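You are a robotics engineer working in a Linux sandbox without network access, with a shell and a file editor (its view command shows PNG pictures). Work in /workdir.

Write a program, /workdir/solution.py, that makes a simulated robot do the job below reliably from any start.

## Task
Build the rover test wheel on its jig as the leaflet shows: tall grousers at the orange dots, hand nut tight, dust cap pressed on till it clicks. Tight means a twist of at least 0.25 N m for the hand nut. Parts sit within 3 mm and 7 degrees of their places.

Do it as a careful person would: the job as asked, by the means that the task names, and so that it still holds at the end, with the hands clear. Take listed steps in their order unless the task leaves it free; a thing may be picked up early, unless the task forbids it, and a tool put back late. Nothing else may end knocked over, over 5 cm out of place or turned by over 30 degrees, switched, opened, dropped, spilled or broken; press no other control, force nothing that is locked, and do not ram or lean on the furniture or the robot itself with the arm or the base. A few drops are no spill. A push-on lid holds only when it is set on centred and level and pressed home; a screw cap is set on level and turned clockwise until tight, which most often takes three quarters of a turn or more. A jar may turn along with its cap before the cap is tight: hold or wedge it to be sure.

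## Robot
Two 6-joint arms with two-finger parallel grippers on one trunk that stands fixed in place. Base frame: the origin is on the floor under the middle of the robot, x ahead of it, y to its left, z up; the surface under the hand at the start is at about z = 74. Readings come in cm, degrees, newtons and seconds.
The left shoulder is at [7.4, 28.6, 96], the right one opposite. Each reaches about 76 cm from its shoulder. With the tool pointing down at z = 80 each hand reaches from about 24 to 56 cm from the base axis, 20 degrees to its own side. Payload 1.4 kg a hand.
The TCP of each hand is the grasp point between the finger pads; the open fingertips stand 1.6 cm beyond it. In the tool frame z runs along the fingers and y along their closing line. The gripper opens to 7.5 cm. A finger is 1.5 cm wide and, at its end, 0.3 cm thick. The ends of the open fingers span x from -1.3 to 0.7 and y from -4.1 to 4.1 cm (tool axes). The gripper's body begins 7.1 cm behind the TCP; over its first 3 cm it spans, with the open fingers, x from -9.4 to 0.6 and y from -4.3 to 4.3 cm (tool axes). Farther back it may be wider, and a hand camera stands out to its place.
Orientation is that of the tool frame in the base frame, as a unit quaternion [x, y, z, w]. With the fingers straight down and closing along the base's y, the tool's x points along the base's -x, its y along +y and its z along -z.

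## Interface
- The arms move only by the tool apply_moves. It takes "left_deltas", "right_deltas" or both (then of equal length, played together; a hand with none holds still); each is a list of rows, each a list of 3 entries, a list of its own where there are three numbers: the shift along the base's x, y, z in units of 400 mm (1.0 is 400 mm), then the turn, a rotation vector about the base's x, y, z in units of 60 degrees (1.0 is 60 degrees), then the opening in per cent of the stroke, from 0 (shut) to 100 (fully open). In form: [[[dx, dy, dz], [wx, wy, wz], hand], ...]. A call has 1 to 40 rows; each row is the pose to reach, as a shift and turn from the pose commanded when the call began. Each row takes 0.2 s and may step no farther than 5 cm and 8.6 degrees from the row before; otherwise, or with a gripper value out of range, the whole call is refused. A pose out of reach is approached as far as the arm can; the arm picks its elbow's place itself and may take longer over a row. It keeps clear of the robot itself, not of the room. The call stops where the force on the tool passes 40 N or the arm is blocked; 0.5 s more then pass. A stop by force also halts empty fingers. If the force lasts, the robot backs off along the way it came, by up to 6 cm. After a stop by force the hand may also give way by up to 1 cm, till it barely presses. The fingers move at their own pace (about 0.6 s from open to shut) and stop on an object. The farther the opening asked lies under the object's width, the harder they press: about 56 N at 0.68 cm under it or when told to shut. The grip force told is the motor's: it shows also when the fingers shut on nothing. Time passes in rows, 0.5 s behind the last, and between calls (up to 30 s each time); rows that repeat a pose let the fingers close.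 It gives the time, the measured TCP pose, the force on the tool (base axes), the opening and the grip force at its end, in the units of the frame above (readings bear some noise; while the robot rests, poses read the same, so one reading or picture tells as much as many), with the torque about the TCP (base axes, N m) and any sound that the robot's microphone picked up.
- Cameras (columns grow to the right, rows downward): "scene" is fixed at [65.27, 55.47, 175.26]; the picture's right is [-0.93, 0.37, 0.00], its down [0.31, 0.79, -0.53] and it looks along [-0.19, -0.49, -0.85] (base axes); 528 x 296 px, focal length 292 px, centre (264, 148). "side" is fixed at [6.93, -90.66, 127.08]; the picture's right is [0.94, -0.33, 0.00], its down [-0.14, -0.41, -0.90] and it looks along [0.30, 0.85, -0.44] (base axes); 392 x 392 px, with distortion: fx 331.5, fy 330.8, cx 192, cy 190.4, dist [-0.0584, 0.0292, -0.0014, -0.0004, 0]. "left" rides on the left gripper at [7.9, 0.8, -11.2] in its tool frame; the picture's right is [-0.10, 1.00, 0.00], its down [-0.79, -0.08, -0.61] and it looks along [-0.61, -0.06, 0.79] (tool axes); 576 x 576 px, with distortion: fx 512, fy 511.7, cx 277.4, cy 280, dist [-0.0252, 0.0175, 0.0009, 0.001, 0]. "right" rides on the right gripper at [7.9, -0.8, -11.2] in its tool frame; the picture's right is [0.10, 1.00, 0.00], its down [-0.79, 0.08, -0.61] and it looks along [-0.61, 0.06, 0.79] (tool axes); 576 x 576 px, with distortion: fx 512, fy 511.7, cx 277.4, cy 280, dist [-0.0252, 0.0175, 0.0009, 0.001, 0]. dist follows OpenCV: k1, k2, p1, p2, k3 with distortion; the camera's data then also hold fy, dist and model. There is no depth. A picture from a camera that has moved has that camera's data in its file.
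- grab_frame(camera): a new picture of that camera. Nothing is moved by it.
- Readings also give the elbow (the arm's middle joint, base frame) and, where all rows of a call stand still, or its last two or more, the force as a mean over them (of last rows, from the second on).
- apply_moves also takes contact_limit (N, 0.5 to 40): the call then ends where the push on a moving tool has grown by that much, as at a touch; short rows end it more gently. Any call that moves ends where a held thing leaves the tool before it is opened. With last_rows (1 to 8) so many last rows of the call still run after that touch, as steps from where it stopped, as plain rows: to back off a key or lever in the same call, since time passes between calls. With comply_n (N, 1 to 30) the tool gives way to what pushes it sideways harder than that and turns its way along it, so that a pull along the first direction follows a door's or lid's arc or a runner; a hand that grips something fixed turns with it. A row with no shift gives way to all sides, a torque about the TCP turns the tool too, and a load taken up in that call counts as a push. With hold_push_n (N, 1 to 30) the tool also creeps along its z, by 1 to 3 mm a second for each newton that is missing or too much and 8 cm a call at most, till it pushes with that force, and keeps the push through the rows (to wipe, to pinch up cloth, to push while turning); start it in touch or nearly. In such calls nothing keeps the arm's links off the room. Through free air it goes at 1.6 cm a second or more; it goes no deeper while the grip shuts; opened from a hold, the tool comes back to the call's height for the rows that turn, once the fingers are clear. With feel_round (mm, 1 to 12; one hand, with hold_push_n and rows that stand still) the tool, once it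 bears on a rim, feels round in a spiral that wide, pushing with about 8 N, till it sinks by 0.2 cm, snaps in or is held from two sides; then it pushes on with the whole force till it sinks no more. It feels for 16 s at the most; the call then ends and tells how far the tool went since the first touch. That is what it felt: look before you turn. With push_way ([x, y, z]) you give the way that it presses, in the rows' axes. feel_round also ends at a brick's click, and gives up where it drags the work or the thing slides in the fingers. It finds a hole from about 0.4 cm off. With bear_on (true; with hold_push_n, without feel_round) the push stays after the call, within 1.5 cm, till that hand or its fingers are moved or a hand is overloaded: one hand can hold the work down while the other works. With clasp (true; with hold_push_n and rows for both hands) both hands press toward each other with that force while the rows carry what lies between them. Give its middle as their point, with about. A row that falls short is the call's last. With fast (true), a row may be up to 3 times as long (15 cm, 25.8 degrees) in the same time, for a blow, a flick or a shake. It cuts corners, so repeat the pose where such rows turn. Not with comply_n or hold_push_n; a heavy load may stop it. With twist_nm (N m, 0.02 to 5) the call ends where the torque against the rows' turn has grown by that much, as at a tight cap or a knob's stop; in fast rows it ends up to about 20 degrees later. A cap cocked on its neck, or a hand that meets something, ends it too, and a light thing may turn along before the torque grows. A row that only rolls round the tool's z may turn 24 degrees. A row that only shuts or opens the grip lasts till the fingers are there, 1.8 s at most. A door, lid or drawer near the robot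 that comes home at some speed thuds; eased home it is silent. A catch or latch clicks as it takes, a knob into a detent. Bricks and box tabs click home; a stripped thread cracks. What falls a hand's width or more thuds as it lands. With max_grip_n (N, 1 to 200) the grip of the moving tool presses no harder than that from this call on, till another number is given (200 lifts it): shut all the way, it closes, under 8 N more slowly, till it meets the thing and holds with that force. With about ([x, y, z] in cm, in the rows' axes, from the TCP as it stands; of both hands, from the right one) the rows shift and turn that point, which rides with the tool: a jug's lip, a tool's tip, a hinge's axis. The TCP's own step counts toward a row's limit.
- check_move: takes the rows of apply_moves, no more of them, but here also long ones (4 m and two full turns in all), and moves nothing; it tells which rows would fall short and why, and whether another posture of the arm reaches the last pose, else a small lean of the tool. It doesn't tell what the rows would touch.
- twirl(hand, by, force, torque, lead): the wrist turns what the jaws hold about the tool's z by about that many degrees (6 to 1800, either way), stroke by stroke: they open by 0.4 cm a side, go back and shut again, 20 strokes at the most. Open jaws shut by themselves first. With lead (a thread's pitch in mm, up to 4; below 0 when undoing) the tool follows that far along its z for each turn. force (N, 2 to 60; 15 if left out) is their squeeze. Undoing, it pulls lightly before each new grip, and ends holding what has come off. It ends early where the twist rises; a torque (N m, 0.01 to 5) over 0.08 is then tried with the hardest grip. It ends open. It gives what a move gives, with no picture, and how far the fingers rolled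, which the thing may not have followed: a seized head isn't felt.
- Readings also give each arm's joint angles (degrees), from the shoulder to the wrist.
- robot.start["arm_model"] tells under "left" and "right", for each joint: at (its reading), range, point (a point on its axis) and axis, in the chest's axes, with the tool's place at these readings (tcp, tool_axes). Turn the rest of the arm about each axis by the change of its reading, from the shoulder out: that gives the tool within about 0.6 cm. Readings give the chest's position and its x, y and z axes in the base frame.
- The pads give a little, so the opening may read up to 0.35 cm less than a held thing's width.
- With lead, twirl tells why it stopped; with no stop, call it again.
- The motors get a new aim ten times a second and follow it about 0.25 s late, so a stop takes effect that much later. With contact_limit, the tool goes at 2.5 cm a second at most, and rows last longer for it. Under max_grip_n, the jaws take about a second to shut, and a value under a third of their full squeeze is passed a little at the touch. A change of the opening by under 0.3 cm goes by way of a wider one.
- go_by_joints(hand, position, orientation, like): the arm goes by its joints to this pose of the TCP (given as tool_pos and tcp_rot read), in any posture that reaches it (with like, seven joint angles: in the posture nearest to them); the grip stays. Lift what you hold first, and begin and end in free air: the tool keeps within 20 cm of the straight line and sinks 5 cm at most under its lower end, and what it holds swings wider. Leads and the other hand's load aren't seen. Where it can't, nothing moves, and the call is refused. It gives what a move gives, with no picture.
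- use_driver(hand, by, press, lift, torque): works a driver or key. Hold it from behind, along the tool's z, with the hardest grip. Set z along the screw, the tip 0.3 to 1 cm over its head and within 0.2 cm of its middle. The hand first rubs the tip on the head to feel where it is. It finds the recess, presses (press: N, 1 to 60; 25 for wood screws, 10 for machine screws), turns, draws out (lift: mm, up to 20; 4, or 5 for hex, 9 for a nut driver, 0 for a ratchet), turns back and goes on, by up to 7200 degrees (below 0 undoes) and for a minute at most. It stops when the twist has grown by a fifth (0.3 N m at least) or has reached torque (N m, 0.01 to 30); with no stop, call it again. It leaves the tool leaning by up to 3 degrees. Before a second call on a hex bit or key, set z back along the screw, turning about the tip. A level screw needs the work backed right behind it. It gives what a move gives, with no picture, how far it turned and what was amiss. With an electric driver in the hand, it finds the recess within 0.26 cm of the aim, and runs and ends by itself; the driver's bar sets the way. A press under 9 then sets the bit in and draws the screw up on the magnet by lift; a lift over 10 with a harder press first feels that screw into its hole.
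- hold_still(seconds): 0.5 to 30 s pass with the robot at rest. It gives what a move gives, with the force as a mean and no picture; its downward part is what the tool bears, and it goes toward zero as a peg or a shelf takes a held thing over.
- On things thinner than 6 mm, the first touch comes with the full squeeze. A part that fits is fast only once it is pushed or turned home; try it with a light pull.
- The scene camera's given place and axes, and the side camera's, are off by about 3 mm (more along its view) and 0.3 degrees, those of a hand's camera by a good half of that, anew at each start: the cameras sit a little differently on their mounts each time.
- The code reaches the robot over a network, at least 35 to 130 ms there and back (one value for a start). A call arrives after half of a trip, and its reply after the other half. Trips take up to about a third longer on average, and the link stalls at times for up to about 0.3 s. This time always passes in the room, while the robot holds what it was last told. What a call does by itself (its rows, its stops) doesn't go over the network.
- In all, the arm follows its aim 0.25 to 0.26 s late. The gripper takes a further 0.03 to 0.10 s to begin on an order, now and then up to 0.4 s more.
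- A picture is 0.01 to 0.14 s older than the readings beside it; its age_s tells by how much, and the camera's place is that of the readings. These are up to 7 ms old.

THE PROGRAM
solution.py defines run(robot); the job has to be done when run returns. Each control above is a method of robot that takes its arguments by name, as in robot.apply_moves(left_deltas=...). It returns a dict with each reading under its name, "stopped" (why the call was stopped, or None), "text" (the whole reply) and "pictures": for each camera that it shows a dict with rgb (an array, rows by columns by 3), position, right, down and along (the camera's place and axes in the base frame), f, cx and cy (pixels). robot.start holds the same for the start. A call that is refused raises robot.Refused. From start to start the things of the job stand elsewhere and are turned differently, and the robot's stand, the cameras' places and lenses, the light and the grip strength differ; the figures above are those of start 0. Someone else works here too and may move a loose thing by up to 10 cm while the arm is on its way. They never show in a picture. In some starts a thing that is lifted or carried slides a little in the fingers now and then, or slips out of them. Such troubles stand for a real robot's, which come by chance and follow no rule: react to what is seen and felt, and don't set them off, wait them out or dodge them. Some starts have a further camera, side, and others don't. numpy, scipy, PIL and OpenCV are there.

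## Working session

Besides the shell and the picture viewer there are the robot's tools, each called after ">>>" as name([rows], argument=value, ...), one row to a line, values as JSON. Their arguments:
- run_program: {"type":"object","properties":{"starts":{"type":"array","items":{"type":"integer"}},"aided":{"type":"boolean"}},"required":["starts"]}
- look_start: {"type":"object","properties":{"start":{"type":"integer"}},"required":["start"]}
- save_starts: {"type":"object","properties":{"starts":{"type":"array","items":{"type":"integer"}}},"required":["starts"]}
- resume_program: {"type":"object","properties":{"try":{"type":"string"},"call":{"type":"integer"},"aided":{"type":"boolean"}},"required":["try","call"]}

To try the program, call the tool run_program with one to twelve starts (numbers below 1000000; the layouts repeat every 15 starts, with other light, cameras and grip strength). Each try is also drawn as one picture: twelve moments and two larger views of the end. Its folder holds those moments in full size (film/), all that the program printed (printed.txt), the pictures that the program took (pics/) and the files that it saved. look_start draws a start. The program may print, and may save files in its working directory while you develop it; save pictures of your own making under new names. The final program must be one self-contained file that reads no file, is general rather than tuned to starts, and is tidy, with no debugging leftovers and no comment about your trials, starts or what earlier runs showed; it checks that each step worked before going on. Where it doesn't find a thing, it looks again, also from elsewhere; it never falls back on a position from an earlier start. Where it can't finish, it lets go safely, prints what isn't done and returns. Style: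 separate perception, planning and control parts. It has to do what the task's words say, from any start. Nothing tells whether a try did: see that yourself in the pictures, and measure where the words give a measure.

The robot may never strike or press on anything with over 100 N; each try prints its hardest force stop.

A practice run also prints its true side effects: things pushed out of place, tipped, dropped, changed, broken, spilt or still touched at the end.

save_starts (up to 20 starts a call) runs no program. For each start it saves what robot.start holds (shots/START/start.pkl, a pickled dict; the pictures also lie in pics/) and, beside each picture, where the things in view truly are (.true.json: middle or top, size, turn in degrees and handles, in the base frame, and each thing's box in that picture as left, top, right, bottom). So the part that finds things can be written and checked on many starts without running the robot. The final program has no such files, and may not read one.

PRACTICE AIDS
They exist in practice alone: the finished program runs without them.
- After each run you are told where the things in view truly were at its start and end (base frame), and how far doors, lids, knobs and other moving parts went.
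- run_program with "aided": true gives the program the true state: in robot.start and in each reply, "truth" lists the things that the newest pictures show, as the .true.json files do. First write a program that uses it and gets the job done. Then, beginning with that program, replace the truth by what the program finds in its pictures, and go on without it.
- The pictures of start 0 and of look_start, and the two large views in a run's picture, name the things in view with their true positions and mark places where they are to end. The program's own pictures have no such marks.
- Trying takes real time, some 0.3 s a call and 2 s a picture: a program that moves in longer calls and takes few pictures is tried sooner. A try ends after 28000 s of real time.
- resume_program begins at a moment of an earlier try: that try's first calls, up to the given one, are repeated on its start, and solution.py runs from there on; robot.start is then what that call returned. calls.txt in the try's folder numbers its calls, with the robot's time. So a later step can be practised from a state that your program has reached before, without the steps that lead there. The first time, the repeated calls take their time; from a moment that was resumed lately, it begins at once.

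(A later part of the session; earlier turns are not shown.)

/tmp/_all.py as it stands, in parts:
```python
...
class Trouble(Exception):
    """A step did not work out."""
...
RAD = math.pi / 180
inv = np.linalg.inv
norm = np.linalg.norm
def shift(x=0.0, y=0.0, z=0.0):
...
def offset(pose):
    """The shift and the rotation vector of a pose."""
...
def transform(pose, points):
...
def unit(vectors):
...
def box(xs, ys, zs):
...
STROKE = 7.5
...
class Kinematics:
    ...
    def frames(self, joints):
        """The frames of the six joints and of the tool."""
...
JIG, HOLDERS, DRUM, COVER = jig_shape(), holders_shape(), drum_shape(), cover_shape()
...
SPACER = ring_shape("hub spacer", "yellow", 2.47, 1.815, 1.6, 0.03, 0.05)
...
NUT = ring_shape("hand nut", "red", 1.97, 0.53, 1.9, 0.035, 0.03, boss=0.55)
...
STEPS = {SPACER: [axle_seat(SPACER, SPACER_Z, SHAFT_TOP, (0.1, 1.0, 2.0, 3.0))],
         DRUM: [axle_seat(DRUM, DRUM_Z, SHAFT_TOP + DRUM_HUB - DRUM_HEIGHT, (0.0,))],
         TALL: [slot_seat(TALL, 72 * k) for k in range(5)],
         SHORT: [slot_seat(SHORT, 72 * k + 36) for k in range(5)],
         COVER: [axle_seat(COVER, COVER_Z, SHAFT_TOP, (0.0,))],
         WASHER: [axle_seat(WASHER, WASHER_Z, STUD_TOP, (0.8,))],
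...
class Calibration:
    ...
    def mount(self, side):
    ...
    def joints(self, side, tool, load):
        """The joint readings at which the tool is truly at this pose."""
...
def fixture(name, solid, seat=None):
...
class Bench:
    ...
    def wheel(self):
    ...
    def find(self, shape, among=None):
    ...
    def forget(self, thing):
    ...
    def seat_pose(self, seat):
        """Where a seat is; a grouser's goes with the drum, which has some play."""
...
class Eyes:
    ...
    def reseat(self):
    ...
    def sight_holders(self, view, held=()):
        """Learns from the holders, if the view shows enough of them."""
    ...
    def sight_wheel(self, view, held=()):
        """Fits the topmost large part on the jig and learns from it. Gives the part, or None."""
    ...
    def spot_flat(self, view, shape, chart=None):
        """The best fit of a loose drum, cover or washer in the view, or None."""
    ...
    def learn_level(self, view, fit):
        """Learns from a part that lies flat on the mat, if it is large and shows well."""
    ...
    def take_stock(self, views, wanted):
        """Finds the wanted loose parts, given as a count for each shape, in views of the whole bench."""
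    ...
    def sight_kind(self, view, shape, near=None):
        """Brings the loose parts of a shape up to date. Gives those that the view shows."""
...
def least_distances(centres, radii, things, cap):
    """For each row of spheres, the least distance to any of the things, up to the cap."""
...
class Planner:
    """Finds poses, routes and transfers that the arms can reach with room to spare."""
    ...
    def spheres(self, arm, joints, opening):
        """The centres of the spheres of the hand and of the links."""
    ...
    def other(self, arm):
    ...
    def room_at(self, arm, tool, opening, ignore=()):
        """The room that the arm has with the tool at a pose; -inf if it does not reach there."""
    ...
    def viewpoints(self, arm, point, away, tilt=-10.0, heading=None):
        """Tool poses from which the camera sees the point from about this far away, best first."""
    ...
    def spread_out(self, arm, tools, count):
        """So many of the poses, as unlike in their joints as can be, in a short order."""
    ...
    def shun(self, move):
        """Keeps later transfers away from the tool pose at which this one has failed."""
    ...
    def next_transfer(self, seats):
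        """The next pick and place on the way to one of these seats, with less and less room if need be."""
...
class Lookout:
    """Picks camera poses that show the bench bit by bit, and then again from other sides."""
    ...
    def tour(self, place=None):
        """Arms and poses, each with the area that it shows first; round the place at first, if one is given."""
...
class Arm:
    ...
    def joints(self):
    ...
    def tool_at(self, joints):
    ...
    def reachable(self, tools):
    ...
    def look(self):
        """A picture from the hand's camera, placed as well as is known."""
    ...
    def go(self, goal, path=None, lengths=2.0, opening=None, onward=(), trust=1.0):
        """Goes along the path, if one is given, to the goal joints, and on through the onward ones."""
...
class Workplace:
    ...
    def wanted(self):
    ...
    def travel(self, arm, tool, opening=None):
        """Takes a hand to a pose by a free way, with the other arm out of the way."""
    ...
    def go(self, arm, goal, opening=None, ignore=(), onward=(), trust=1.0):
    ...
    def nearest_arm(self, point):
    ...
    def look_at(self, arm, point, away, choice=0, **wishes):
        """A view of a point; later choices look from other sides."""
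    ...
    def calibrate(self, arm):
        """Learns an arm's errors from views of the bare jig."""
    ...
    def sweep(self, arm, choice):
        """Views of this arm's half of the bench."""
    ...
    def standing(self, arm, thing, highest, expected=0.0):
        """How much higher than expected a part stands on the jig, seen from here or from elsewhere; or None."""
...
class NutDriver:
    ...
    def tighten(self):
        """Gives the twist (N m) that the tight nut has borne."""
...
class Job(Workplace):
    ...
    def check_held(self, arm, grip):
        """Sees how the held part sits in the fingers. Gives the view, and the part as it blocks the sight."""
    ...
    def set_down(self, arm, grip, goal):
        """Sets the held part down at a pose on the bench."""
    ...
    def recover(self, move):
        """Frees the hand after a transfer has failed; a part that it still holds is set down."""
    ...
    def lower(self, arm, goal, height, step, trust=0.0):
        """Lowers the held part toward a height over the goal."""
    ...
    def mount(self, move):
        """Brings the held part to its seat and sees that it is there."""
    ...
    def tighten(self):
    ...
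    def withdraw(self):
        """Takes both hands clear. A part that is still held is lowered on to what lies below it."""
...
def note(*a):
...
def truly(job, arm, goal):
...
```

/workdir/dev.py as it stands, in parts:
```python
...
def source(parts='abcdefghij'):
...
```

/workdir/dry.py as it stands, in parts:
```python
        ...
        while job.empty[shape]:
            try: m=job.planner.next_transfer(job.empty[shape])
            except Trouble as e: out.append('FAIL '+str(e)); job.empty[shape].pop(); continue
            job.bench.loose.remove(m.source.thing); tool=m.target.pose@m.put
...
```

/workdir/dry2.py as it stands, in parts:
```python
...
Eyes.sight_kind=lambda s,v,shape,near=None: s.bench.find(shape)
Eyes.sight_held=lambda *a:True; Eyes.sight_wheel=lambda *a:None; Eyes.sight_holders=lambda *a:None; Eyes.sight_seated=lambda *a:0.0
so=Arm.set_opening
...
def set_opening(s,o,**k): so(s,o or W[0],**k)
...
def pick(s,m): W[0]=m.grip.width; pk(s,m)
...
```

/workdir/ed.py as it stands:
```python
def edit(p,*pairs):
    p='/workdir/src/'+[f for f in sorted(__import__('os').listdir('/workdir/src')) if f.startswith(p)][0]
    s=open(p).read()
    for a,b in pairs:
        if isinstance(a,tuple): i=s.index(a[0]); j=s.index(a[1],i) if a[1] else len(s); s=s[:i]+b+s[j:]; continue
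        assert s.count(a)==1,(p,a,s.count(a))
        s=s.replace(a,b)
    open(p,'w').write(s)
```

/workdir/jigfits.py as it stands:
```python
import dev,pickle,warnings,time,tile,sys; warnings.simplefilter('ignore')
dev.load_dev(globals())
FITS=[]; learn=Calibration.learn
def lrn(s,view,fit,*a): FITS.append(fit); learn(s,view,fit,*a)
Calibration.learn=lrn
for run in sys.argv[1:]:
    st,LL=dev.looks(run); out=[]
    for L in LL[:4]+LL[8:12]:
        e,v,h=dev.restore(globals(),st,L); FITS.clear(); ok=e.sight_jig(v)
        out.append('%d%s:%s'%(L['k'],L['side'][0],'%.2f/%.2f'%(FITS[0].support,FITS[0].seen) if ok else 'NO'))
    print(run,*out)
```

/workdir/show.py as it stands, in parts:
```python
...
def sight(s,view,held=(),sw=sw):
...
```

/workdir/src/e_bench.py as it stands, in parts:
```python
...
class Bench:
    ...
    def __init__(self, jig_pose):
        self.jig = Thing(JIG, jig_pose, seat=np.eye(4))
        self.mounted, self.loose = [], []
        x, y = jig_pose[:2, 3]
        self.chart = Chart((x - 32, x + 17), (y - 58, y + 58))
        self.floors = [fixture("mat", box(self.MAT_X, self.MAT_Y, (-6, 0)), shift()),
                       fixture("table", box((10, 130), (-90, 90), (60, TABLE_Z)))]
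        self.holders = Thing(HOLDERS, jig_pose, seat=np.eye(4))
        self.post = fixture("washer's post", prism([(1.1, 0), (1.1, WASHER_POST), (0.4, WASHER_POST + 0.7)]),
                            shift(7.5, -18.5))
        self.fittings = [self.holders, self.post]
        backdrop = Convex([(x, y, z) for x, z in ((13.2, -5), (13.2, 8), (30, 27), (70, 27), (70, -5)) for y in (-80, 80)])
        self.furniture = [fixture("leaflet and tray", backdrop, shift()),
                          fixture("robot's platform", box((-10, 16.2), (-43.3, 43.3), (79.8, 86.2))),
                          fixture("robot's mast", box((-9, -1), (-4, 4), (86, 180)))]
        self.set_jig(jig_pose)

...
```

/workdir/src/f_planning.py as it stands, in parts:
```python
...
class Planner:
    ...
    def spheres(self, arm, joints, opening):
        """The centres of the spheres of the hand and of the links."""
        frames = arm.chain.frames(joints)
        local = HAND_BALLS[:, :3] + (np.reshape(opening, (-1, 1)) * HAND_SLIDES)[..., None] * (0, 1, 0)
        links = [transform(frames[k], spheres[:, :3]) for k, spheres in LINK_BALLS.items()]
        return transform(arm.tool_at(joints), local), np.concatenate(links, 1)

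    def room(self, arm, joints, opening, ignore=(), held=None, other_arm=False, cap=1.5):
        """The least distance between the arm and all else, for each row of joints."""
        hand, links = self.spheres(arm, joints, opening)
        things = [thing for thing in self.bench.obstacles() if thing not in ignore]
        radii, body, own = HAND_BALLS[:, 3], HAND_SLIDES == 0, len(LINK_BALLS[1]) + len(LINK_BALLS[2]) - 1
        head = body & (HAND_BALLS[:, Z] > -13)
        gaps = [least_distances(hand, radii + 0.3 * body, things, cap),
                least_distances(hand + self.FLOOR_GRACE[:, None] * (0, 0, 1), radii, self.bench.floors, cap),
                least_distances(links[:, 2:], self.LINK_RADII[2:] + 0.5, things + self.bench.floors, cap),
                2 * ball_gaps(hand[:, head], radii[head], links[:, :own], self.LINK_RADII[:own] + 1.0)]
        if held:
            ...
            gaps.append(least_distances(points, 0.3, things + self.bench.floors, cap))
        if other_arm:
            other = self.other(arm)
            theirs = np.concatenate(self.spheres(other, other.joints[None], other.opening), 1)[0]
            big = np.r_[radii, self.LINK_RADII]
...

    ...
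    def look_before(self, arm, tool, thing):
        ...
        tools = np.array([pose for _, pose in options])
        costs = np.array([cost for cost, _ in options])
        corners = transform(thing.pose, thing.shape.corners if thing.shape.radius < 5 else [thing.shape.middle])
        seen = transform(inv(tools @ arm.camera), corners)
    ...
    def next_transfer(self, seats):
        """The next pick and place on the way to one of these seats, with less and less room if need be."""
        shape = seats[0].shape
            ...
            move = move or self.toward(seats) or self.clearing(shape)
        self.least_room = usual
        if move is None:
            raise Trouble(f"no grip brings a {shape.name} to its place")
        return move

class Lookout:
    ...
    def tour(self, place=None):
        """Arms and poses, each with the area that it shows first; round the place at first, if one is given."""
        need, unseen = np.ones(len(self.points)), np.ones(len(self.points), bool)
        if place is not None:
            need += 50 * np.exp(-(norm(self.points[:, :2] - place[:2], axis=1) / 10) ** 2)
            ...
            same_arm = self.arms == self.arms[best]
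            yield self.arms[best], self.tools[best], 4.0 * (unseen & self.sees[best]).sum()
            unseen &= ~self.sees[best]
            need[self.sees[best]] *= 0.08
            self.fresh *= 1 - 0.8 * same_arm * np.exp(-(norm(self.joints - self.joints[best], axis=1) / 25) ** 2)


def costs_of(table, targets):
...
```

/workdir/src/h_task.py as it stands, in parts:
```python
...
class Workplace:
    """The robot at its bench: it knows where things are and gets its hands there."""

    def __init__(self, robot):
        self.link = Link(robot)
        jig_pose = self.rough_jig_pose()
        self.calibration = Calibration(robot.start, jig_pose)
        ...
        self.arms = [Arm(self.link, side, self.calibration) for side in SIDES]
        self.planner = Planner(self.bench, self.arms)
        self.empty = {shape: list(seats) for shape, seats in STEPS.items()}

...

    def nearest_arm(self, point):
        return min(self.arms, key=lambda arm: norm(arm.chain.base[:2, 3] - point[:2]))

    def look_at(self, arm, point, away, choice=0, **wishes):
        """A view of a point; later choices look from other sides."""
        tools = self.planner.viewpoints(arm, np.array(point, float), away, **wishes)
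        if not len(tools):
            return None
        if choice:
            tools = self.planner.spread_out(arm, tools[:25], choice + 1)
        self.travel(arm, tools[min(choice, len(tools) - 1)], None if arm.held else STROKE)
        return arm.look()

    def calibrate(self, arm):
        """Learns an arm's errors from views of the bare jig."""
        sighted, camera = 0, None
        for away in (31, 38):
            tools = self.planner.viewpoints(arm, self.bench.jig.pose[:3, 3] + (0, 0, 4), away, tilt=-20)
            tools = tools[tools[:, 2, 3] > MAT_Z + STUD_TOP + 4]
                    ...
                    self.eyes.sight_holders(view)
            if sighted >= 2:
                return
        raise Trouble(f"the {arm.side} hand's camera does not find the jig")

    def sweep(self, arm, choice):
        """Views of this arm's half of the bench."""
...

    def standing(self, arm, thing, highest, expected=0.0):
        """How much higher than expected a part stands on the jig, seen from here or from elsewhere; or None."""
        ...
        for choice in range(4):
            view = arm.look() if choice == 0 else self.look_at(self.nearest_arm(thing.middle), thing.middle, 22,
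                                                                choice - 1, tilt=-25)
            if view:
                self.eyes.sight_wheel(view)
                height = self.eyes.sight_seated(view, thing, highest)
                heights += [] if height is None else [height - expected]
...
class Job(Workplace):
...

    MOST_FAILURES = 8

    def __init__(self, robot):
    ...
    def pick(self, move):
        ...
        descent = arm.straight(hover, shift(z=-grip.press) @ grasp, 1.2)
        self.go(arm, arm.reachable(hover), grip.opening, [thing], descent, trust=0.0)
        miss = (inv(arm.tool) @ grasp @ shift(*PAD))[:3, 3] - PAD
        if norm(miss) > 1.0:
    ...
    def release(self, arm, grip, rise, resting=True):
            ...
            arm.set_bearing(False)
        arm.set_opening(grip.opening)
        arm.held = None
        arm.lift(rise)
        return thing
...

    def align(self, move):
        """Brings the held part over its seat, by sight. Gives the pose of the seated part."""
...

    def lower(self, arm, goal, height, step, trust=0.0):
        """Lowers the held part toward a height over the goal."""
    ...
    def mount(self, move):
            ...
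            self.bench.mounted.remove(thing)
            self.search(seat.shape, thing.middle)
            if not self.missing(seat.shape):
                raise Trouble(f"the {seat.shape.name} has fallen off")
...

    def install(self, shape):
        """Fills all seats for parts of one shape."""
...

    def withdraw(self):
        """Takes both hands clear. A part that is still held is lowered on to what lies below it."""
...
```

```bash
cd /workdir && cat > /tmp/e1.py <<'EOF'
from ed import edit
edit('h',
(("    def nearest_arm(self, point):", "    def calibrate(self, arm):"), '''    def nearest_arm(self, point):
        return min(self.arms, key=lambda arm: norm(arm.chain.base[:2, 3] - point[:2]))

    def face(self, arm, point, away, choice):
        """Turns a hand's camera on a point; later choices look from other sides. Tells whether it could."""
        tools = self.planner.viewpoints(arm, point, away, tilt=-25)
        if not len(tools):
            return False
        self.travel(arm, self.planner.spread_out(arm, tools[:25], choice + 1)[-1], None if arm.held else STROKE)
        return True

'''),
("        for away in (31, 38):\n", "        for away in (31, 38, 27):\n"),
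("            if sighted >= 2:\n                return\n        raise Trouble(f\"the {arm.side} hand's camera does not find the jig\")\n",
 "            if sighted >= 3:\n                return\n        if not sighted:\n            raise Trouble(f\"the {arm.side} hand's camera does not find the jig\")\n"),
(("    def sweep(self, arm, choice):", "    def standing("), '''    def roam(self, count, place=None):
        """So many views of the bench, one by one; the first ones show the place, if one is given."""
        for arm, tool in itertools.islice(self.lookout.tour(place), count):
            with contextlib.suppress(Trouble):
                self.travel(arm, tool, STROKE)
            view = arm.look()
            self.eyes.sight_holders(view)
            yield view

    def survey(self):
        """Learns the arms' errors, looks over the whole bench and takes stock of the loose parts."""
        for arm in self.arms[::-1]:
            self.calibrate(arm)
        self.lookout, views = Lookout(self.planner), []
        for view in self.roam(self.SURVEY_VIEWS):
            for fit in (self.eyes.spot_flat(view, shape) for shape in (DRUM, COVER)):
                if fit and fit.seen > 0.5:
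                    self.eyes.learn_level(view, fit)
            views.append(view)
        for view in views:
            self.calibration.place(view)
        self.eyes.reseat()
        self.eyes.take_stock(views, self.wanted)
        note("survey", [(shape.name, len(self.bench.find(shape))) for shape in STEPS if self.missing(shape)])
        self.search(STEPS)

    def missing(self, shape):
        return len(self.bench.find(shape)) < self.wanted[shape]

    def search(self, shapes, place=None):
        """Looks for the parts of these shapes that are missing, first round the place, if one is given."""
        views = self.roam(self.SEARCH_VIEWS, place)
        while any(map(self.missing, shapes)) and (view := next(views, None)):
            for shape in filter(self.missing, shapes):
                self.eyes.sight_kind(view, shape)
            note("search", [(shape.name, len(self.bench.find(shape))) for shape in shapes if self.missing(shape)])

'''),
('''            view = arm.look() if choice == 0 else self.look_at(self.nearest_arm(thing.middle), thing.middle, 22,
                                                                choice - 1, tilt=-25)
            if view:
                self.eyes.sight_wheel(view)
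''','''            arm = self.nearest_arm(thing.middle) if choice else arm
            if choice == 0 or self.face(arm, thing.middle, 22, choice - 1):
                view = arm.look()
                self.eyes.sight_wheel(view)
'''),
('''    """The robot at its bench: it knows where things are and gets its hands there."""

''','''    """The robot at its bench: it knows where things are and gets its hands there."""

    SURVEY_VIEWS, SEARCH_VIEWS = 14, 30

'''),
("        self.planner = Planner(self.bench, self.arms)\n", "        self.planner, self.lookout = Planner(self.bench, self.arms), None\n"),
('''        self.go(arm, arm.reachable(hover), grip.opening, [thing], descent, trust=0.0)
''','''        arm.set_opening(grip.opening)
        self.go(arm, arm.reachable(hover), None, [thing], descent, trust=0.0)
'''),
(("    def align(self, move):", "    def lower("), '''    def approach(self, move):
        """Brings the held part over its seat, and both into sight. The spacer and the drum may hide the jig."""
        arm, seat = move.arm, move.target.seat
        for choice in range(3):
            if choice and self.face(arm, self.bench.wheel[-1].middle, 26, choice - 1):
                self.eyes.sight_wheel(*self.check_held(arm, move.grip))
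            self.travel(arm, shift(z=seat.clear) @ self.bench.seat_pose(seat) @ move.twin @ inv(arm.held.pose))
            if self.eyes.sight_wheel(*self.check_held(arm, move.grip)) or seat.shape in (SPACER, DRUM):
                return

    def align(self, move):
        """Lines the held part up over its seat, by sight. Gives the pose of the seated part."""
        arm, seat = move.arm, move.target.seat
        self.approach(move)
        for count in range(5):
            if count == 1:
                self.eyes.sight_wheel(*self.check_held(arm, move.grip))
            goal = self.bench.seat_pose(seat) @ move.twin
            if count < 2: truly(self, arm, goal)
            if self.planner.room_at(arm, shift(z=move.target.drop) @ goal @ inv(arm.held.pose), arm.opening) < -0.3:
                raise Trouble(f"the {seat.shape.name} sits badly in the fingers")
            hover = shift(z=seat.clear) @ goal
            error = offset(inv(hover) @ arm.tool @ arm.held.pose)
            note("  err", error)
            if norm(error[:2]) < seat.play and norm(error[3:]) < 1.5:
                break
            arm.go(arm.reachable(hover @ inv(arm.held.pose)), trust=0.6)
        return goal

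'''),
("            self.search(seat.shape, thing.middle)\n","            self.search([seat.shape], thing.middle)\n"),
(("    def install(self, shape):","    def withdraw(self):"),'''    def carry_out(self, move):
        """Makes a transfer. Tells whether it went well; if not, the hand is freed and the part is looked for."""
        try:
            self.pick(move)
            if move.target.seat:
                self.mount(move)
            else:
                self.set_down(move.arm, move.grip, move.target.pose @ move.twin)
            return True
        except Trouble as trouble:
            note("TROUBLE", trouble)
            place = move.arm.tool[:3, 3]
            self.planner.shun(move)
            self.recover(move)
            self.search([move.source.thing.shape], place)
            return False

    def install(self, shape):
        """Fills all seats for parts of one shape."""
        setbacks = 0
        while self.empty[shape]:
            if setbacks > self.MOST_SETBACKS:
                raise Trouble(f"the {shape.name} does not get to its place")
            if not self.bench.find(shape):
                self.search([shape], self.bench.jig.middle)
            if not self.bench.find(shape):
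                raise Trouble(f"no {shape.name} is to be found")
            move = self.planner.next_transfer(self.empty[shape])
            if move is None:
                # No grip suits the parts as they are thought to lie, so they are looked at afresh.
                note("TROUBLE no grip")
                place = self.bench.find(shape)[0].middle
                for thing in self.bench.find(shape):
                    self.bench.forget(thing)
                self.search([shape], place)
                setbacks += 2
            elif self.carry_out(move):
                setbacks = 0 if move.target.seat else setbacks + 0.5
            else:
                setbacks += 1

    def build(self):
        self.survey()
        for shape in STEPS:
            self.install(shape)
            if shape is NUT:
                self.tighten()

'''),
("    MOST_FAILURES = 8\n","    MOST_SETBACKS = 8\n"),
)
edit('f',
('''        """The centres of the spheres of the hand and of the links."""
''','''        """The centres of the spheres of the hand, of the links, and of the hand where the robot reads it to be."""
'''),
("        return transform(arm.tool_at(joints), local), np.concatenate(links, 1)\n",
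 "        return transform(arm.tool_at(joints), local), np.concatenate(links, 1), transform(frames[-1], local)\n"),
("        hand, links = self.spheres(arm, joints, opening)\n","        hand, links, as_read = self.spheres(arm, joints, opening)\n"),
("        gaps = [least_distances(hand, radii + 0.3 * body, things, cap),\n",
 "        gaps = [least_distances(hand, radii + 0.3 * body, things, cap),\n                least_distances(as_read, radii + 0.2 + 0.9 * body, [self.bench.platform], cap),\n"),
("np.concatenate(self.spheres(other, other.joints[None], other.opening), 1)[0]","np.concatenate(self.spheres(other, other.joints[None], other.opening)[:2], 1)[0]"),
('''        costs = np.array([cost for cost, _ in options])
        corners''','''        # Seen from low down, a part does not show how it is turned.
        elevations = np.arcsin(unit((tools @ arm.camera)[:, :3, 3] - thing.middle)[:, Z]) / RAD
        costs = np.array([cost for cost, _ in options]) + np.maximum(35 - elevations, 0) / 8
        corners'''),
('''        self.least_room = usual
        if move is None:
            raise Trouble(f"no grip brings a {shape.name} to its place")
''','''        self.least_room = usual
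'''),
('''        """The next pick and place on the way to one of these seats, with less and less room if need be."""''',
 '''        """The next pick and place on the way to one of these seats, with less room if need be; or None."""'''),
('''        """Arms and poses, each with the area that it shows first; round the place at first, if one is given."""
        need, unseen = np.ones(len(self.points)), np.ones(len(self.points), bool)
''','''        """Arms and their poses, without end; they look round the place at first, if one is given."""
        need = np.ones(len(self.points))
'''),
('''            yield self.arms[best], self.tools[best], 4.0 * (unseen & self.sees[best]).sum()
            unseen &= ~self.sees[best]
            need[self.sees[best]] *= 0.08
            self.fresh *= 1 - 0.8 * same_arm * np.exp(-(norm(self.joints - self.joints[best], axis=1) / 25) ** 2)
''','''            need[self.sees[best]] *= 0.08
            self.fresh *= 1 - 0.8 * same_arm * np.exp(-(norm(self.joints - self.joints[best], axis=1) / 25) ** 2)
            yield self.arms[best], self.tools[best]
'''),
)
edit('e',
('''        self.furniture = [fixture("leaflet and tray", backdrop, shift()),
                          fixture("robot's platform", box((-10, 16.2), (-43.3, 43.3), (79.8, 86.2))),
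''','''        self.platform = fixture("robot's platform", box((-10, 16.2), (-43.3, 43.3), (79.8, 86.2)))
        self.furniture = [fixture("leaflet and tray", backdrop, shift()), self.platform,
'''))
EOF
python /tmp/e1.py && sed -i "s/try: m=job.planner.next_transfer(job.empty\[shape\])/m=job.planner.next_transfer(job.empty[shape])/; s/except Trouble as e: out.append('FAIL '+str(e)); job/if m is None: out.append('FAIL'); job/" dry.py && sed -i "s/Eyes.sight_wheel=lambda \*a:None/Eyes.sight_wheel=lambda *a:True/" dry2.py && (time python dry.py 3 5 9 13 2>&1 | cut -c1-400) & (cd /workdir; sleep 3; python jigfits.py 015_start7 015_start9 015_start1 2>&1 | grep -v "^\[" ; time python dry2.py 2>&1 | tail -8); wait
```

```text
015_start7 3r:0.96/0.74 5r:0.96/1.00 7r:NO 9r:NO 20l:0.95/0.81 22l:0.95/0.98 24l:0.98/0.99 26l:0.96/1.00
015_start9 3r:0.98/0.84 5r:0.97/1.00 7r:0.97/1.00 9r:0.96/1.00 20l:0.96/0.81 22l:0.91/1.00 24l:NO 26l:0.90/1.00
015_start1 3r:0.99/0.83 5r:0.98/1.00 7r:0.99/1.00 9r:0.96/1.00 20l:0.99/0.88 22l:0.97/0.83 24l:0.96/0.92 26l:1.00/0.89
3 [45.5 -6.8] 11s Rhsp:0.8/-38 Lwdr:0.3/-23 Rtgr:0.5/-15 Ltgr:0.7/-15 Rtgr:0.9/-8 Rtgr:1.0/-23 Ltgr:1.1/-8 Rsgr:0.9/-8 Rsgr:1.0/-0 Rsgr:1.0/-15 Rsgr*:2.0/14 Lsgr*:1.3/55 Lsgr:0.9/-23 Rsgr*:2.2/19 Lsgr*:1.3/45 Lsgr:1.2/-30 Rwco:0.6/-23 Rwwa:0.7/-23 Rhnu:0.1/-23 Rdca:0.4/-23
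5 [50.5 -1.8] 3s Lhsp:1.2/-38 Lwdr:0.2/-23 Ltgr:0.5/-23 Ltgr:0.8/-15 Rtgr:0.8/-15 Ltgr:1.0/-23 Ltgr*:1.6/-65 Rtgr:1.8/-38 Rsgr:0.7/-30 Lsgr:0.9/-38 Lsgr:0.9/-38 Rsgr:1.0/-15 Rsgr:1.3/-30 Rwco:0.6/-23 Rwwa:0.7/-23 Rhnu:0.2/-23 Rdca:0.6/-30
9 [50.5  8.2] 5s Lhsp:0.9/-38 Lwdr:0.2/-23 Ltgr:0.7/-23 Ltgr:1.1/-30 Ltgr:1.1/-30 Ltgr:1.2/-15 Ltgr:1.5/-38 Rsgr:0.8/-23 Lsgr:0.9/-23 Lsgr:1.0/-15 Lsgr:1.1/-30 Rsgr*:1.6/10 Rsgr*:1.5/-60 Rsgr:0.9/-45 Rwco:0.9/-38 Rwwa:0.9/-38 Rhnu:0.3/-38 Ldca:0.5/-23
13 [50.5 -1.8] 3s Lhsp:0.9/-38 Lwdr:0.3/-23 Ltgr:0.5/-23 Ltgr:0.8/-15 Ltgr:1.0/-23 Rtgr:1.3/-38 Ltgr:1.8/-45 Rsgr:0.7/-15 Rsgr:0.9/-30 Rsgr:1.2/-8 Rsgr:1.3/-38 Rsgr*:1.5/-60 Lsgr:1.3/-15 Rwco:0.6/-23 Rwwa:0.7/-23 Rhnu:0.1/-23 Ldca:0.6/-30
The wheel is built: the hand nut bore 0.70 N m and the dust cap clicked.
0 468.2000000000003 14.597729226
The wheel is built: the hand nut bore 0.50 N m and the dust cap clicked.
1 490.2000000000003 13.163238711
real	0m22.176s
user	0m22.430s
sys	0m0.228s

real	0m28.027s
user	0m28.356s
sys	0m0.125s
```

```bash
cd /workdir && python -c "import dev; dev.build()" && python -m pyflakes solution.py | head; cat brief.py
```

```text
import sys,re
for run in sys.argv[1:]:
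    print('==',run); cur=''
    for l in open(f'/workdir/runs/{run}/notes.txt'):
        m=re.match(r'\[(\d+) t(\d+) cpu\d+\] +(.*)',l)
        if not m: continue
        k,t,s=m.groups(); s=re.sub(r'\s+',' ',s).replace('[ ','[')
        w=s.split()[0]
        if w=='pick':
            print(cur); p=s.split(); cur=f'{k} t{t} {p[1][0].upper()} {p[2]} {p[3][:3]} {p[-1]}'; last=None
        elif w=='TRUE-mine': last=s.split('z')[0][10:]+'cam'+s.split('cam')[1]
        elif w=='lower' and last: cur+=' T'+last; last=None
        elif w=='FEEL': cur+=' FEEL'
        elif w=='STANDING': cur+=' st '+s.split()[1]
        elif w=='held' and float(s.split()[1])<0.7: cur+=' HELD?'+s.split()[1]
        elif w in('TROUBLE','STOP','SOUND'): cur+=f'\n   {k} '+s[:170]
    print(cur)
python3.13: No module named pyflakes
```

>>> run_program(starts=[5,7,18,24,25,27], aided=true)

```text
start 5: the program ran to its end; ended at 957 s after 433 calls; force stops 0; side effects: none; picture: runs/018_start5/film.png
truly, at the start (base frame, cm): hub spacer middle [29.7, 35.5, 75.8], turned -125.0 degrees; wheel drum middle [50.1, 39.4, 78.0], turned 10.0 degrees; tall grouser middle [34.1, 1.4, 77.8], turned -105.0 degrees; short grouser middle [33.9, -6.7, 77.8], turned 44.0 degrees; tall grouser middle [33.4, 14.7, 77.8], turned -125.0 degrees; short grouser middle [38.1, -16.6, 77.8], turned 113.0 degrees; tall grouser middle [25.4, 21.5, 75.5], turned 151.0 degrees; short grouser middle [32.3, -20.3, 77.8], turned 171.0 degrees; tall grouser middle [38.8, 20.7, 77.8], turned 155.0 degrees; short grouser middle [32.1, -25.8, 77.8], turned -139.0 degrees; tall grouser middle [30.6, 26.5, 77.8], turned -168.0 degrees; short grouser middle [32.3, -38.5, 77.8], turned -34.0 degrees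; wheel cover middle [49.9, -38.1, 75.8], turned -54.0 degrees; thick washer middle [58.0, -20.3, 76.3], turned -90.0 degrees; hand nut middle [48.8, -17.6, 75.9], turned 24.0 degrees; dust cap middle [40.9, 16.3, 75.8], turned 15.0 degrees
truly, at the end (base frame, cm): hub spacer middle [50.5, -1.7, 79.8], turned 141.0 degrees; wheel drum middle [50.5, -1.8, 80.6], turned -19.0 degrees; tall grouser middle [53.3, -10.8, 80.7], turned -73.0 degrees; short grouser middle [57.8, 3.4, 80.7], turned 35.0 degrees; tall grouser middle [42.8, -7.3, 80.7], turned -145.0 degrees; short grouser middle [47.8, 6.8, 80.7], turned 107.0 degrees; tall grouser middle [59.9, -1.9, 80.7], turned -1.0 degrees; short grouser middle [41.5, -1.7, 80.7], turned 179.0 degrees; tall grouser middle [53.5, 7.2, 80.7], turned 71.0 degrees; short grouser middle [47.6, -10.3, 80.7], turned -109.0 degrees; tall grouser middle [42.9, 3.9, 80.7], turned 143.0 degrees; short grouser middle [57.7, -7.2, 80.7], turned -37.0 degrees; wheel cover middle [50.5, -1.8, 84.4], turned -19.0 degrees; thick washer middle [50.5, -1.7, 85.4], turned -63.0 degrees; hand nut middle [50.5, -1.8, 86.7], turned -32.0 degrees; dust cap middle [50.5, -1.8, 88.7], turned 3.0 degrees
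The wheel is built: the hand nut bore 0.55 N m and the dust cap clicked.

start 7: the program ran to its end; ended at 1146 s after 519 calls; force stops 0; side effects: none; picture: runs/018_start7/film.png
truly, at the start (base frame, cm): hub spacer middle [57.2, 24.4, 75.8], turned 74.0 degrees; wheel drum middle [52.0, 42.7, 78.0], turned -90.0 degrees; tall grouser middle [44.7, 21.3, 77.8], turned -128.0 degrees; short grouser middle [26.2, 1.8, 74.5], turned 49.0 degrees; tall grouser middle [31.9, 24.6, 77.8], turned -1.0 degrees; short grouser middle [32.9, -3.9, 77.8], turned 129.0 degrees; tall grouser middle [39.9, 29.1, 77.8], turned 121.0 degrees; short grouser middle [38.9, -17.3, 77.8], turned -73.0 degrees; tall grouser middle [29.7, 33.5, 77.8], turned -60.0 degrees; short grouser middle [31.4, -21.3, 77.8], turned -16.0 degrees; tall grouser middle [36.4, 43.3, 77.8], turned -24.0 degrees; short grouser middle [38.6, -28.0, 77.8], turned 14.0 degrees; wheel cover middle [53.3, -29.6, 75.8], turned -75.0 degrees; thick washer middle [58.0, -10.3, 76.3], turned -90.0 degrees; hand nut middle [46.4, -11.9, 75.9], turned -24.0 degrees; dust cap middle [48.9, 26.4, 75.8], turned 177.0 degrees
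truly, at the end (base frame, cm): hub spacer middle [50.5, 8.3, 79.8], turned 74.0 degrees; wheel drum middle [50.5, 8.2, 80.6], turned -163.0 degrees; tall grouser middle [42.9, 13.8, 80.7], turned 143.0 degrees; short grouser middle [57.7, 2.8, 80.7], turned -37.0 degrees; tall grouser middle [53.4, -0.8, 80.7], turned -73.0 degrees; short grouser middle [41.5, 8.3, 80.7], turned 179.0 degrees; tall grouser middle [53.5, 17.2, 80.7], turned 71.0 degrees; short grouser middle [47.6, -0.3, 80.7], turned -109.0 degrees; tall grouser middle [42.8, 2.7, 80.7], turned -145.0 degrees; short grouser middle [47.8, 16.8, 80.7], turned 108.0 degrees; tall grouser middle [59.9, 8.1, 80.7], turned -1.0 degrees; short grouser middle [58.5, 13.9, 77.8], turned 37.0 degrees; wheel cover middle [50.5, 8.2, 84.4], turned -19.0 degrees; thick washer middle [50.5, 8.3, 85.5], turned -62.0 degrees; hand nut middle [50.5, 8.2, 86.7], turned -84.0 degrees; dust cap middle [50.5, 8.2, 88.7], turned 145.0 degrees
Not done: a short grouser is not seen to sit in its place.

start 18: the program ran to its end; ended at 1027 s after 481 calls; force stops 0; side effects: none; picture: runs/018_start18/film.png
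truly, at the start (base frame, cm): hub spacer middle [30.5, -3.4, 75.8], turned -103.0 degrees; wheel drum middle [42.0, 36.3, 78.0], turned 2.0 degrees; tall grouser middle [27.9, 5.2, 77.8], turned -136.0 degrees; short grouser middle [20.7, -17.9, 74.5], turned -89.0 degrees; tall grouser middle [32.8, 12.0, 77.8], turned 62.0 degrees; short grouser middle [20.7, -28.9, 74.5], turned -44.0 degrees; tall grouser middle [26.7, 13.7, 77.8], turned -29.0 degrees; short grouser middle [24.5, -32.0, 77.8], turned -69.0 degrees; tall grouser middle [35.1, 19.8, 77.8], turned 39.0 degrees; short grouser middle [22.5, -36.7, 76.8], turned 45.0 degrees; tall grouser middle [26.5, 27.5, 77.8], turned 57.0 degrees; short grouser middle [29.2, -42.6, 77.8], turned 176.0 degrees; wheel cover middle [44.7, -40.7, 75.8], turned 169.0 degrees; thick washer middle [53.0, -25.3, 76.3], turned -90.0 degrees; hand nut middle [37.1, -24.0, 75.9], turned 164.0 degrees; dust cap middle [39.9, 14.5, 75.8], turned 24.0 degrees
truly, at the end (base frame, cm): hub spacer middle [45.6, -6.8, 79.8], turned -92.0 degrees; wheel drum middle [45.5, -6.8, 80.6], turned -20.0 degrees; tall grouser middle [37.6, -12.0, 80.7], turned -146.0 degrees; short grouser middle [53.0, -1.8, 80.7], turned 34.0 degrees; tall grouser middle [48.8, 2.1, 80.7], turned 70.0 degrees; short grouser middle [43.1, 1.9, 80.7], turned 104.0 degrees; tall grouser middle [48.1, -15.9, 80.7], turned -74.0 degrees; short grouser middle [42.4, -15.2, 80.7], turned -110.0 degrees; tall grouser middle [54.9, -7.2, 80.7], turned -2.0 degrees; short grouser middle [36.5, -6.4, 80.7], turned 178.0 degrees; tall grouser middle [38.1, -0.9, 80.7], turned 142.0 degrees; short grouser middle [52.6, -12.4, 80.7], turned -38.0 degrees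; wheel cover middle [45.5, -6.7, 84.4], turned -162.0 degrees; thick washer middle [45.5, -6.7, 85.5], turned -63.0 degrees; hand nut middle [45.5, -6.8, 86.7], turned 116.0 degrees; dust cap middle [45.5, -6.8, 88.7], turned 6.0 degrees
The wheel is built: the hand nut bore 0.49 N m and the dust cap clicked.

start 24: the program ran to its end; ended at 1056 s after 503 calls; force stops 1, the hardest at 40 N; side effects: none; picture: runs/018_start24/film.png
truly, at the start (base frame, cm): hub spacer middle [57.1, 26.5, 75.8], turned 109.0 degrees; wheel drum middle [51.8, 46.3, 78.0], turned -19.0 degrees; tall grouser middle [36.5, 12.3, 77.8], turned 96.0 degrees; short grouser middle [29.4, -3.5, 77.8], turned -7.0 degrees; tall grouser middle [40.8, 20.2, 77.8], turned -168.0 degrees; short grouser middle [40.8, -8.7, 77.8], turned -82.0 degrees; tall grouser middle [39.9, 24.1, 77.8], turned 128.0 degrees; short grouser middle [30.8, -10.6, 77.8], turned 81.0 degrees; tall grouser middle [32.7, 32.0, 77.8], turned 162.0 degrees; short grouser middle [25.4, -17.2, 74.5], turned -72.0 degrees; tall grouser middle [37.6, 37.7, 77.8], turned 18.0 degrees; short grouser middle [39.7, -16.8, 77.8], turned 127.0 degrees; wheel cover middle [54.2, -30.8, 75.8], turned -91.0 degrees; thick washer middle [58.0, -10.3, 76.3], turned -90.0 degrees; hand nut middle [51.5, -13.1, 75.9], turned -171.0 degrees; dust cap middle [46.3, 28.4, 75.8], turned -85.0 degrees
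truly, at the end (base frame, cm): hub spacer middle [50.5, 8.3, 79.8], turned 91.0 degrees; wheel drum middle [50.5, 8.2, 80.6], turned -92.0 degrees; tall grouser middle [53.8, 17.1, 80.7], turned 70.0 degrees; short grouser middle [58.0, 13.2, 80.7], turned 34.0 degrees; tall grouser middle [42.6, 3.0, 80.7], turned -146.0 degrees; short grouser middle [47.4, -0.2, 80.7], turned -110.0 degrees; tall grouser middle [53.1, -0.9, 80.7], turned -74.0 degrees; short grouser middle [48.1, 16.9, 80.7], turned 106.0 degrees; tall grouser middle [43.1, 14.1, 80.7], turned 142.0 degrees; short grouser middle [57.6, 2.6, 80.7], turned -38.0 degrees; tall grouser middle [60.0, 7.9, 80.7], turned -2.0 degrees; short grouser middle [41.5, 8.6, 80.7], turned 178.0 degrees; wheel cover middle [50.5, 8.2, 84.4], turned -18.0 degrees; thick washer middle [50.4, 8.2, 85.5], turned -61.0 degrees; hand nut middle [50.5, 8.2, 86.7], turned 165.0 degrees; dust cap middle [50.5, 8.2, 88.7], turned -120.0 degrees
The wheel is built: the hand nut bore 0.51 N m and the dust cap clicked.

start 25: the program ran to its end; ended at 1096 s after 513 calls; force stops 0; side effects: none; picture: runs/018_start25/film.png
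truly, at the start (base frame, cm): hub spacer middle [56.1, 19.2, 75.8], turned -127.0 degrees; wheel drum middle [50.5, 36.8, 78.0], turned -51.0 degrees; tall grouser middle [37.8, 0.0, 77.8], turned -46.0 degrees; short grouser middle [36.3, -11.8, 77.8], turned -56.0 degrees; tall grouser middle [31.8, 9.4, 77.8], turned 94.0 degrees; short grouser middle [43.2, -19.3, 77.8], turned 163.0 degrees; tall grouser middle [43.1, 14.3, 77.8], turned -171.0 degrees; short grouser middle [25.3, -24.6, 75.0], turned 167.0 degrees; tall grouser middle [42.4, 21.8, 77.8], turned 31.0 degrees; short grouser middle [33.1, -31.9, 77.8], turned 27.0 degrees; tall grouser middle [34.4, 31.4, 77.8], turned 175.0 degrees; short grouser middle [32.2, -43.2, 77.8], turned 91.0 degrees; wheel cover middle [47.6, -50.3, 75.8], turned 152.0 degrees; thick washer middle [58.0, -25.3, 76.3], turned -90.0 degrees; hand nut middle [49.4, -20.7, 75.9], turned -31.0 degrees; dust cap middle [48.7, 15.5, 75.8], turned 15.0 degrees
truly, at the end (base frame, cm): hub spacer middle [50.6, -6.7, 79.8], turned 160.0 degrees; wheel drum middle [50.5, -6.8, 80.6], turned -92.0 degrees; tall grouser middle [53.1, -15.9, 80.7], turned -74.0 degrees; short grouser middle [47.4, -15.3, 80.7], turned -110.0 degrees; tall grouser middle [59.9, -7.1, 80.7], turned -2.0 degrees; short grouser middle [48.1, 1.9, 80.7], turned 106.0 degrees; tall grouser middle [42.7, -12.1, 80.7], turned -146.0 degrees; short grouser middle [57.6, -12.4, 80.7], turned -38.0 degrees; tall grouser middle [53.7, 2.1, 80.7], turned 70.0 degrees; short grouser middle [58.0, -1.8, 80.7], turned 34.0 degrees; tall grouser middle [43.1, -1.0, 80.7], turned 142.0 degrees; short grouser middle [41.5, -6.5, 80.7], turned 178.0 degrees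; wheel cover middle [50.5, -6.8, 84.4], turned -163.0 degrees; thick washer middle [50.5, -6.7, 85.5], turned -64.0 degrees; hand nut middle [50.5, -6.8, 86.7], turned -143.0 degrees; dust cap middle [50.5, -6.8, 88.7], turned -6.0 degrees
Not done: a short grouser is not seen to sit in its place.

start 27: the program ran to its end; ended at 1038 s after 458 calls; force stops 0; side effects: none; picture: runs/018_start27/film.png
truly, at the start (base frame, cm): hub spacer middle [38.4, 22.1, 75.8], turned 83.0 degrees; wheel drum middle [53.7, 38.3, 78.0], turned -90.0 degrees; tall grouser middle [31.6, 11.0, 77.8], turned -49.0 degrees; short grouser middle [35.7, 0.5, 77.8], turned -160.0 degrees; tall grouser middle [32.4, 23.9, 77.8], turned -50.0 degrees; short grouser middle [30.8, -15.8, 77.8], turned 130.0 degrees; tall grouser middle [39.1, 27.7, 77.8], turned 13.0 degrees; short grouser middle [29.9, -20.6, 77.8], turned -172.0 degrees; tall grouser middle [37.2, 32.2, 77.8], turned 9.0 degrees; short grouser middle [27.1, -25.3, 76.8], turned -179.0 degrees; tall grouser middle [40.4, 36.9, 77.8], turned 93.0 degrees; short grouser middle [31.7, -28.4, 77.8], turned -169.0 degrees; wheel cover middle [53.0, -36.5, 75.8], turned -160.0 degrees; thick washer middle [58.0, -15.3, 76.3], turned -90.0 degrees; hand nut middle [44.3, -16.8, 75.9], turned -4.0 degrees; dust cap middle [48.9, 24.2, 75.8], turned 55.0 degrees
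truly, at the end (base frame, cm): hub spacer middle [50.5, 3.3, 79.8], turned 167.0 degrees; wheel drum middle [50.5, 3.2, 80.6], turned -164.0 degrees; tall grouser middle [53.2, -5.8, 80.7], turned -74.0 degrees; tall grouser middle [42.7, -2.1, 80.7], turned -146.0 degrees; short grouser middle [48.0, 11.9, 80.7], turned 107.0 degrees; tall grouser middle [43.0, 9.0, 80.7], turned 142.0 degrees; short grouser middle [47.5, -5.3, 80.7], turned -110.0 degrees; tall grouser middle [59.9, 2.9, 80.7], turned -2.0 degrees; short grouser middle [57.9, 8.3, 80.7], turned 34.0 degrees; tall grouser middle [53.7, 12.1, 80.7], turned 70.0 degrees; short grouser middle [57.6, -2.3, 80.7], turned -38.0 degrees; wheel cover middle [50.5, 3.2, 84.4], turned -92.0 degrees; thick washer middle [50.5, 3.3, 85.4], turned -66.0 degrees; hand nut middle [50.5, 3.2, 86.7], turned -53.0 degrees; dust cap middle [50.5, 3.2, 88.7], turned 25.0 degrees
The wheel is built: the hand nut bore 0.79 N m and the dust cap clicked.
```

```bash
cd /workdir && python brief.py 018_start7 018_start25 018_start24 | cut -c1-220
```

```text
== 018_start7

52 t169 L hub spa seat T[-0.14 -0.05 0.1 ] cam [0.93 -0.06 -0.35] st -0.02
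69 t197 L wheel dru seat T[-0.11 -0.08 0.05] cam [-0.85 0.04 -0.52] st -0.00
87 t227 L tall gro seat T[-0.02 0.03 -0.01] cam [-0.07 -0.77 -0.64] st -0.01
103 t253 L tall gro seat T[-0.07 -0.11 -0. ] cam [0.05 0.61 -0.79] st 0.18
120 t286 R tall gro seat T[-0.04 -0.19 -0. ] cam [-0.05 0.89 -0.45] st -0.00
138 t321 L tall gro seat T[-0.05 0.1 -0.01] cam [-0.63 0.04 -0.78] st 0.05
156 t352 L tall gro seat T[-0.12 0.12 0.09] cam [0.87 -0.05 -0.49] st -0.04
171 t380 R short gro seat T[0. -0.14 0.01] cam [-0.07 0.76 -0.64] st -0.13
188 t411 L short gro seat HELD?0.69 T[-0.22 0.04 -0.14] cam [-0.74 0.04 -0.68] FEEL FEEL HELD?0.68 T[0.08 -0.04 -0.03] cam [-0.76 0.09 -0.64] st 0.10
218 t468 L short gro seat T[0.03 0.18 0.03] cam [-0.04 -0.91 -0.41] st 0.03
234 t498 L short gro seat T[0.03 0.11 0.03] cam [-0.03 -0.98 -0.18] FEEL FEEL st None
326 t708 L short gro stage
339 t731 L short gro stage
353 t765 R short gro seat T[-0.06 -0.06 -0.04] cam [-0.05 0.94 -0.33] st 0.10
371 t796 R wheel cov seat HELD?0.68 T[-0.05 -0.1 -0.04] cam [0.49 0.78 -0.38] st 0.00
389 t828 R washer [59 seat T[-0. 0.06 -0.12] cam [0.93 0.05 -0.36] st -0.01
406 t860 L hand nut seat T[0.01 -0.03 -0.1 ] cam [0.89 -0.05 -0.46] st 0.12
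   453 STOP stopped in row 3 (left hand): the torque grew by the amount asked; the commanded pose is now the measured one [] st 0.11
495 t1095 L dust cap seat HELD?0.69 HELD?0.66 T[0.29 -0.1 -0.24] cam [0.81 -0.05 -0.58] FEEL FEEL T[0.31 0. -0.31] cam [0.81 -0.05 -0.58]
   513 SOUND ['heard: snap'] FEEL st 0.33
== 018_start25

52 t167 L hub spa seat T[-0.11 -0.07 0.09] cam [0.93 -0.06 -0.37] st 0.07
73 t209 L wheel dru seat T[-0.12 0.06 0.27] cam [-0.89 0.04 -0.46] st 0.00
90 t241 R tall gro seat T[-0.02 0.01 0.08] cam [-0.08 0.77 -0.63] st -0.06
108 t272 L tall gro seat T[-0.01 0.06 0.03] cam [-0.72 0.06 -0.69] st 0.15
126 t310 L tall gro seat T[-0.05 0.05 -0.03] cam [-0.05 -0.83 -0.55] st 0.15
144 t339 L tall gro seat T[0.02 0.05 -0.11] cam [0.05 0.83 -0.55] st -0.01
161 t371 R tall gro seat T[-0.06 -0.02 0.04] cam [0.94 0.05 -0.34] FEEL FEEL T[-0.1 -0.02 0. ] cam [0.94 0.05 -0.35] st -0.02
190 t426 R short gro seat T[-0.02 -0.13 -0.04] cam [-0.06 0.78 -0.63] st -0.16
206 t452 R short gro seat T[0.01 0.08 0.01] cam [0.04 -0.77 -0.63] st 0.30
222 t478 R short gro seat T[0.01 -0.08 -0.05] cam [0.05 -0.69 -0.72] st -0.00
242 t516 L short gro seat T[-0.06 0.01 0.06] cam [-0.06 -0.96 -0.26] st None
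329 t710 R short gro stage
342 t732 R short gro stage
355 t757 R short gro seat T[0. -0.21 0.01] cam [-0.07 0.85 -0.52] st -0.21
372 t784 R wheel cov seat T[-0.03 -0. 0.02] cam [0.75 0.31 -0.59] st 0.00
388 t808 R washer [57 seat T[0.05 0.05 -0.09] cam [0.83 0.05 -0.56] st 0.06
404 t832 R hand nut seat T[-0.01 -0.02 -0.07] cam [0.93 0.06 -0.36] st 0.10
   429 STOP stopped in row 3 (right hand): the torque grew by the amount asked; the commanded pose is now the measured one []
   464 STOP stopped in row 3 (right hand): the torque grew by the amount asked; the commanded pose is now the measured one [] st 0.07
496 t1068 R dust cap seat T[0.02 0.05 -0.08] cam [0.93 0.06 -0.35]
   508 SOUND ['heard: snap'] st 0.12
== 018_start24

52 t170 L hub spa seat T[-0.15 -0.01 0.07] cam [0.93 -0.05 -0.37] st 0.06
69 t198 L wheel dru seat T[0.03 -0.05 0.07] cam [-0.84 0.03 -0.54] st 0.00
88 t229 L tall gro seat T[-0.01 0.05 0.01] cam [-0.06 -0.76 -0.65] st 0.14
102 t252 L tall gro seat T[0.01 -0.06 -0.02] cam [-0.73 0.05 -0.68] st 0.04
124 t290 L tall gro seat T[-0. 0.03 0.1 ] cam [0.04 0.65 -0.76] st -0.07
140 t315 L tall gro seat T[-0.11 0.14 0.03] cam [0.9 -0.05 -0.42] st -0.04
154 t338 L tall gro stage
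168 t370 R tall gro seat T[-0.09 -0.16 0. ] cam [-0.05 0.84 -0.55] st -0.00
182 t392 R short gro seat T[0.01 0. -0.03] cam [0.04 -0.76 -0.65] st 0.08
200 t428 L short gro seat T[-0.01 -0.17 -0.03] cam [0.06 0.74 -0.67] st 0.05
214 t448 L short gro seat T[0.04 0.02 0.06] cam [-0.04 -0.68 -0.73] st 0.13
228 t472 L short gro seat T[-0.04 0.11 0.06] cam [-0.06 -0.84 -0.53] FEEL FEEL T[0.02 0.19 0.01] cam [-0.06 -0.84 -0.54] FEEL FEEL T[0.01 0.26 -0.02] cam [-0.06 -0.84 -0.53] FEEL FEEL
   271 TROUBLE the short grouser does not go in
280 t580 L short gro seat T[0. 0.1 0.04] cam [-0.07 -0.98 -0.19] st 0.17
298 t616 R short gro stage
311 t636 R short gro stage
   316 TROUBLE the short grouser has slipped out of the fingers
322 t654 R short gro stage
   324 STOP stopped in row 28 (right hand): the force on the tool passed its limit at 40 N (the readings are from after the stop); the commanded pose is now the measured one []
   324 TROUBLE the right arm was stopped: stopped in row 28 (right hand): the force on the tool passed its limit at 40 N (the readings are from after the stop); the commanded po
328 t668 R short gro stage
341 t692 R short gro seat T[-0.01 -0.01 0.02] cam [-0.03 0.95 -0.31] st -0.14
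357 t716 R wheel cov seat T[-0.01 0.04 -0.07] cam [0.51 0.78 -0.36] st 0.00
373 t743 R washer [58 seat T[-0.11 -0. -0.09] cam [0.93 0.03 -0.37] st 0.09
390 t769 R hand nut seat
   393 TROUBLE the fingers missed the hand nut
399 t785 R hand nut seat T[-0.11 0.02 -0.05] cam [0.93 0.04 -0.37] st 0.15
   422 STOP stopped in row 20 (left hand): the torque grew by the amount asked; the commanded pose is now the measured one []
   452 STOP stopped in row 14 (left hand): the torque grew by the amount asked; the commanded pose is now the measured one [] st 0.06
486 t1026 L dust cap seat T[0.06 0.02 -0.08] cam [0.81 -0.06 -0.58] FEEL
   498 SOUND ['heard: snap'] st 0.32
```

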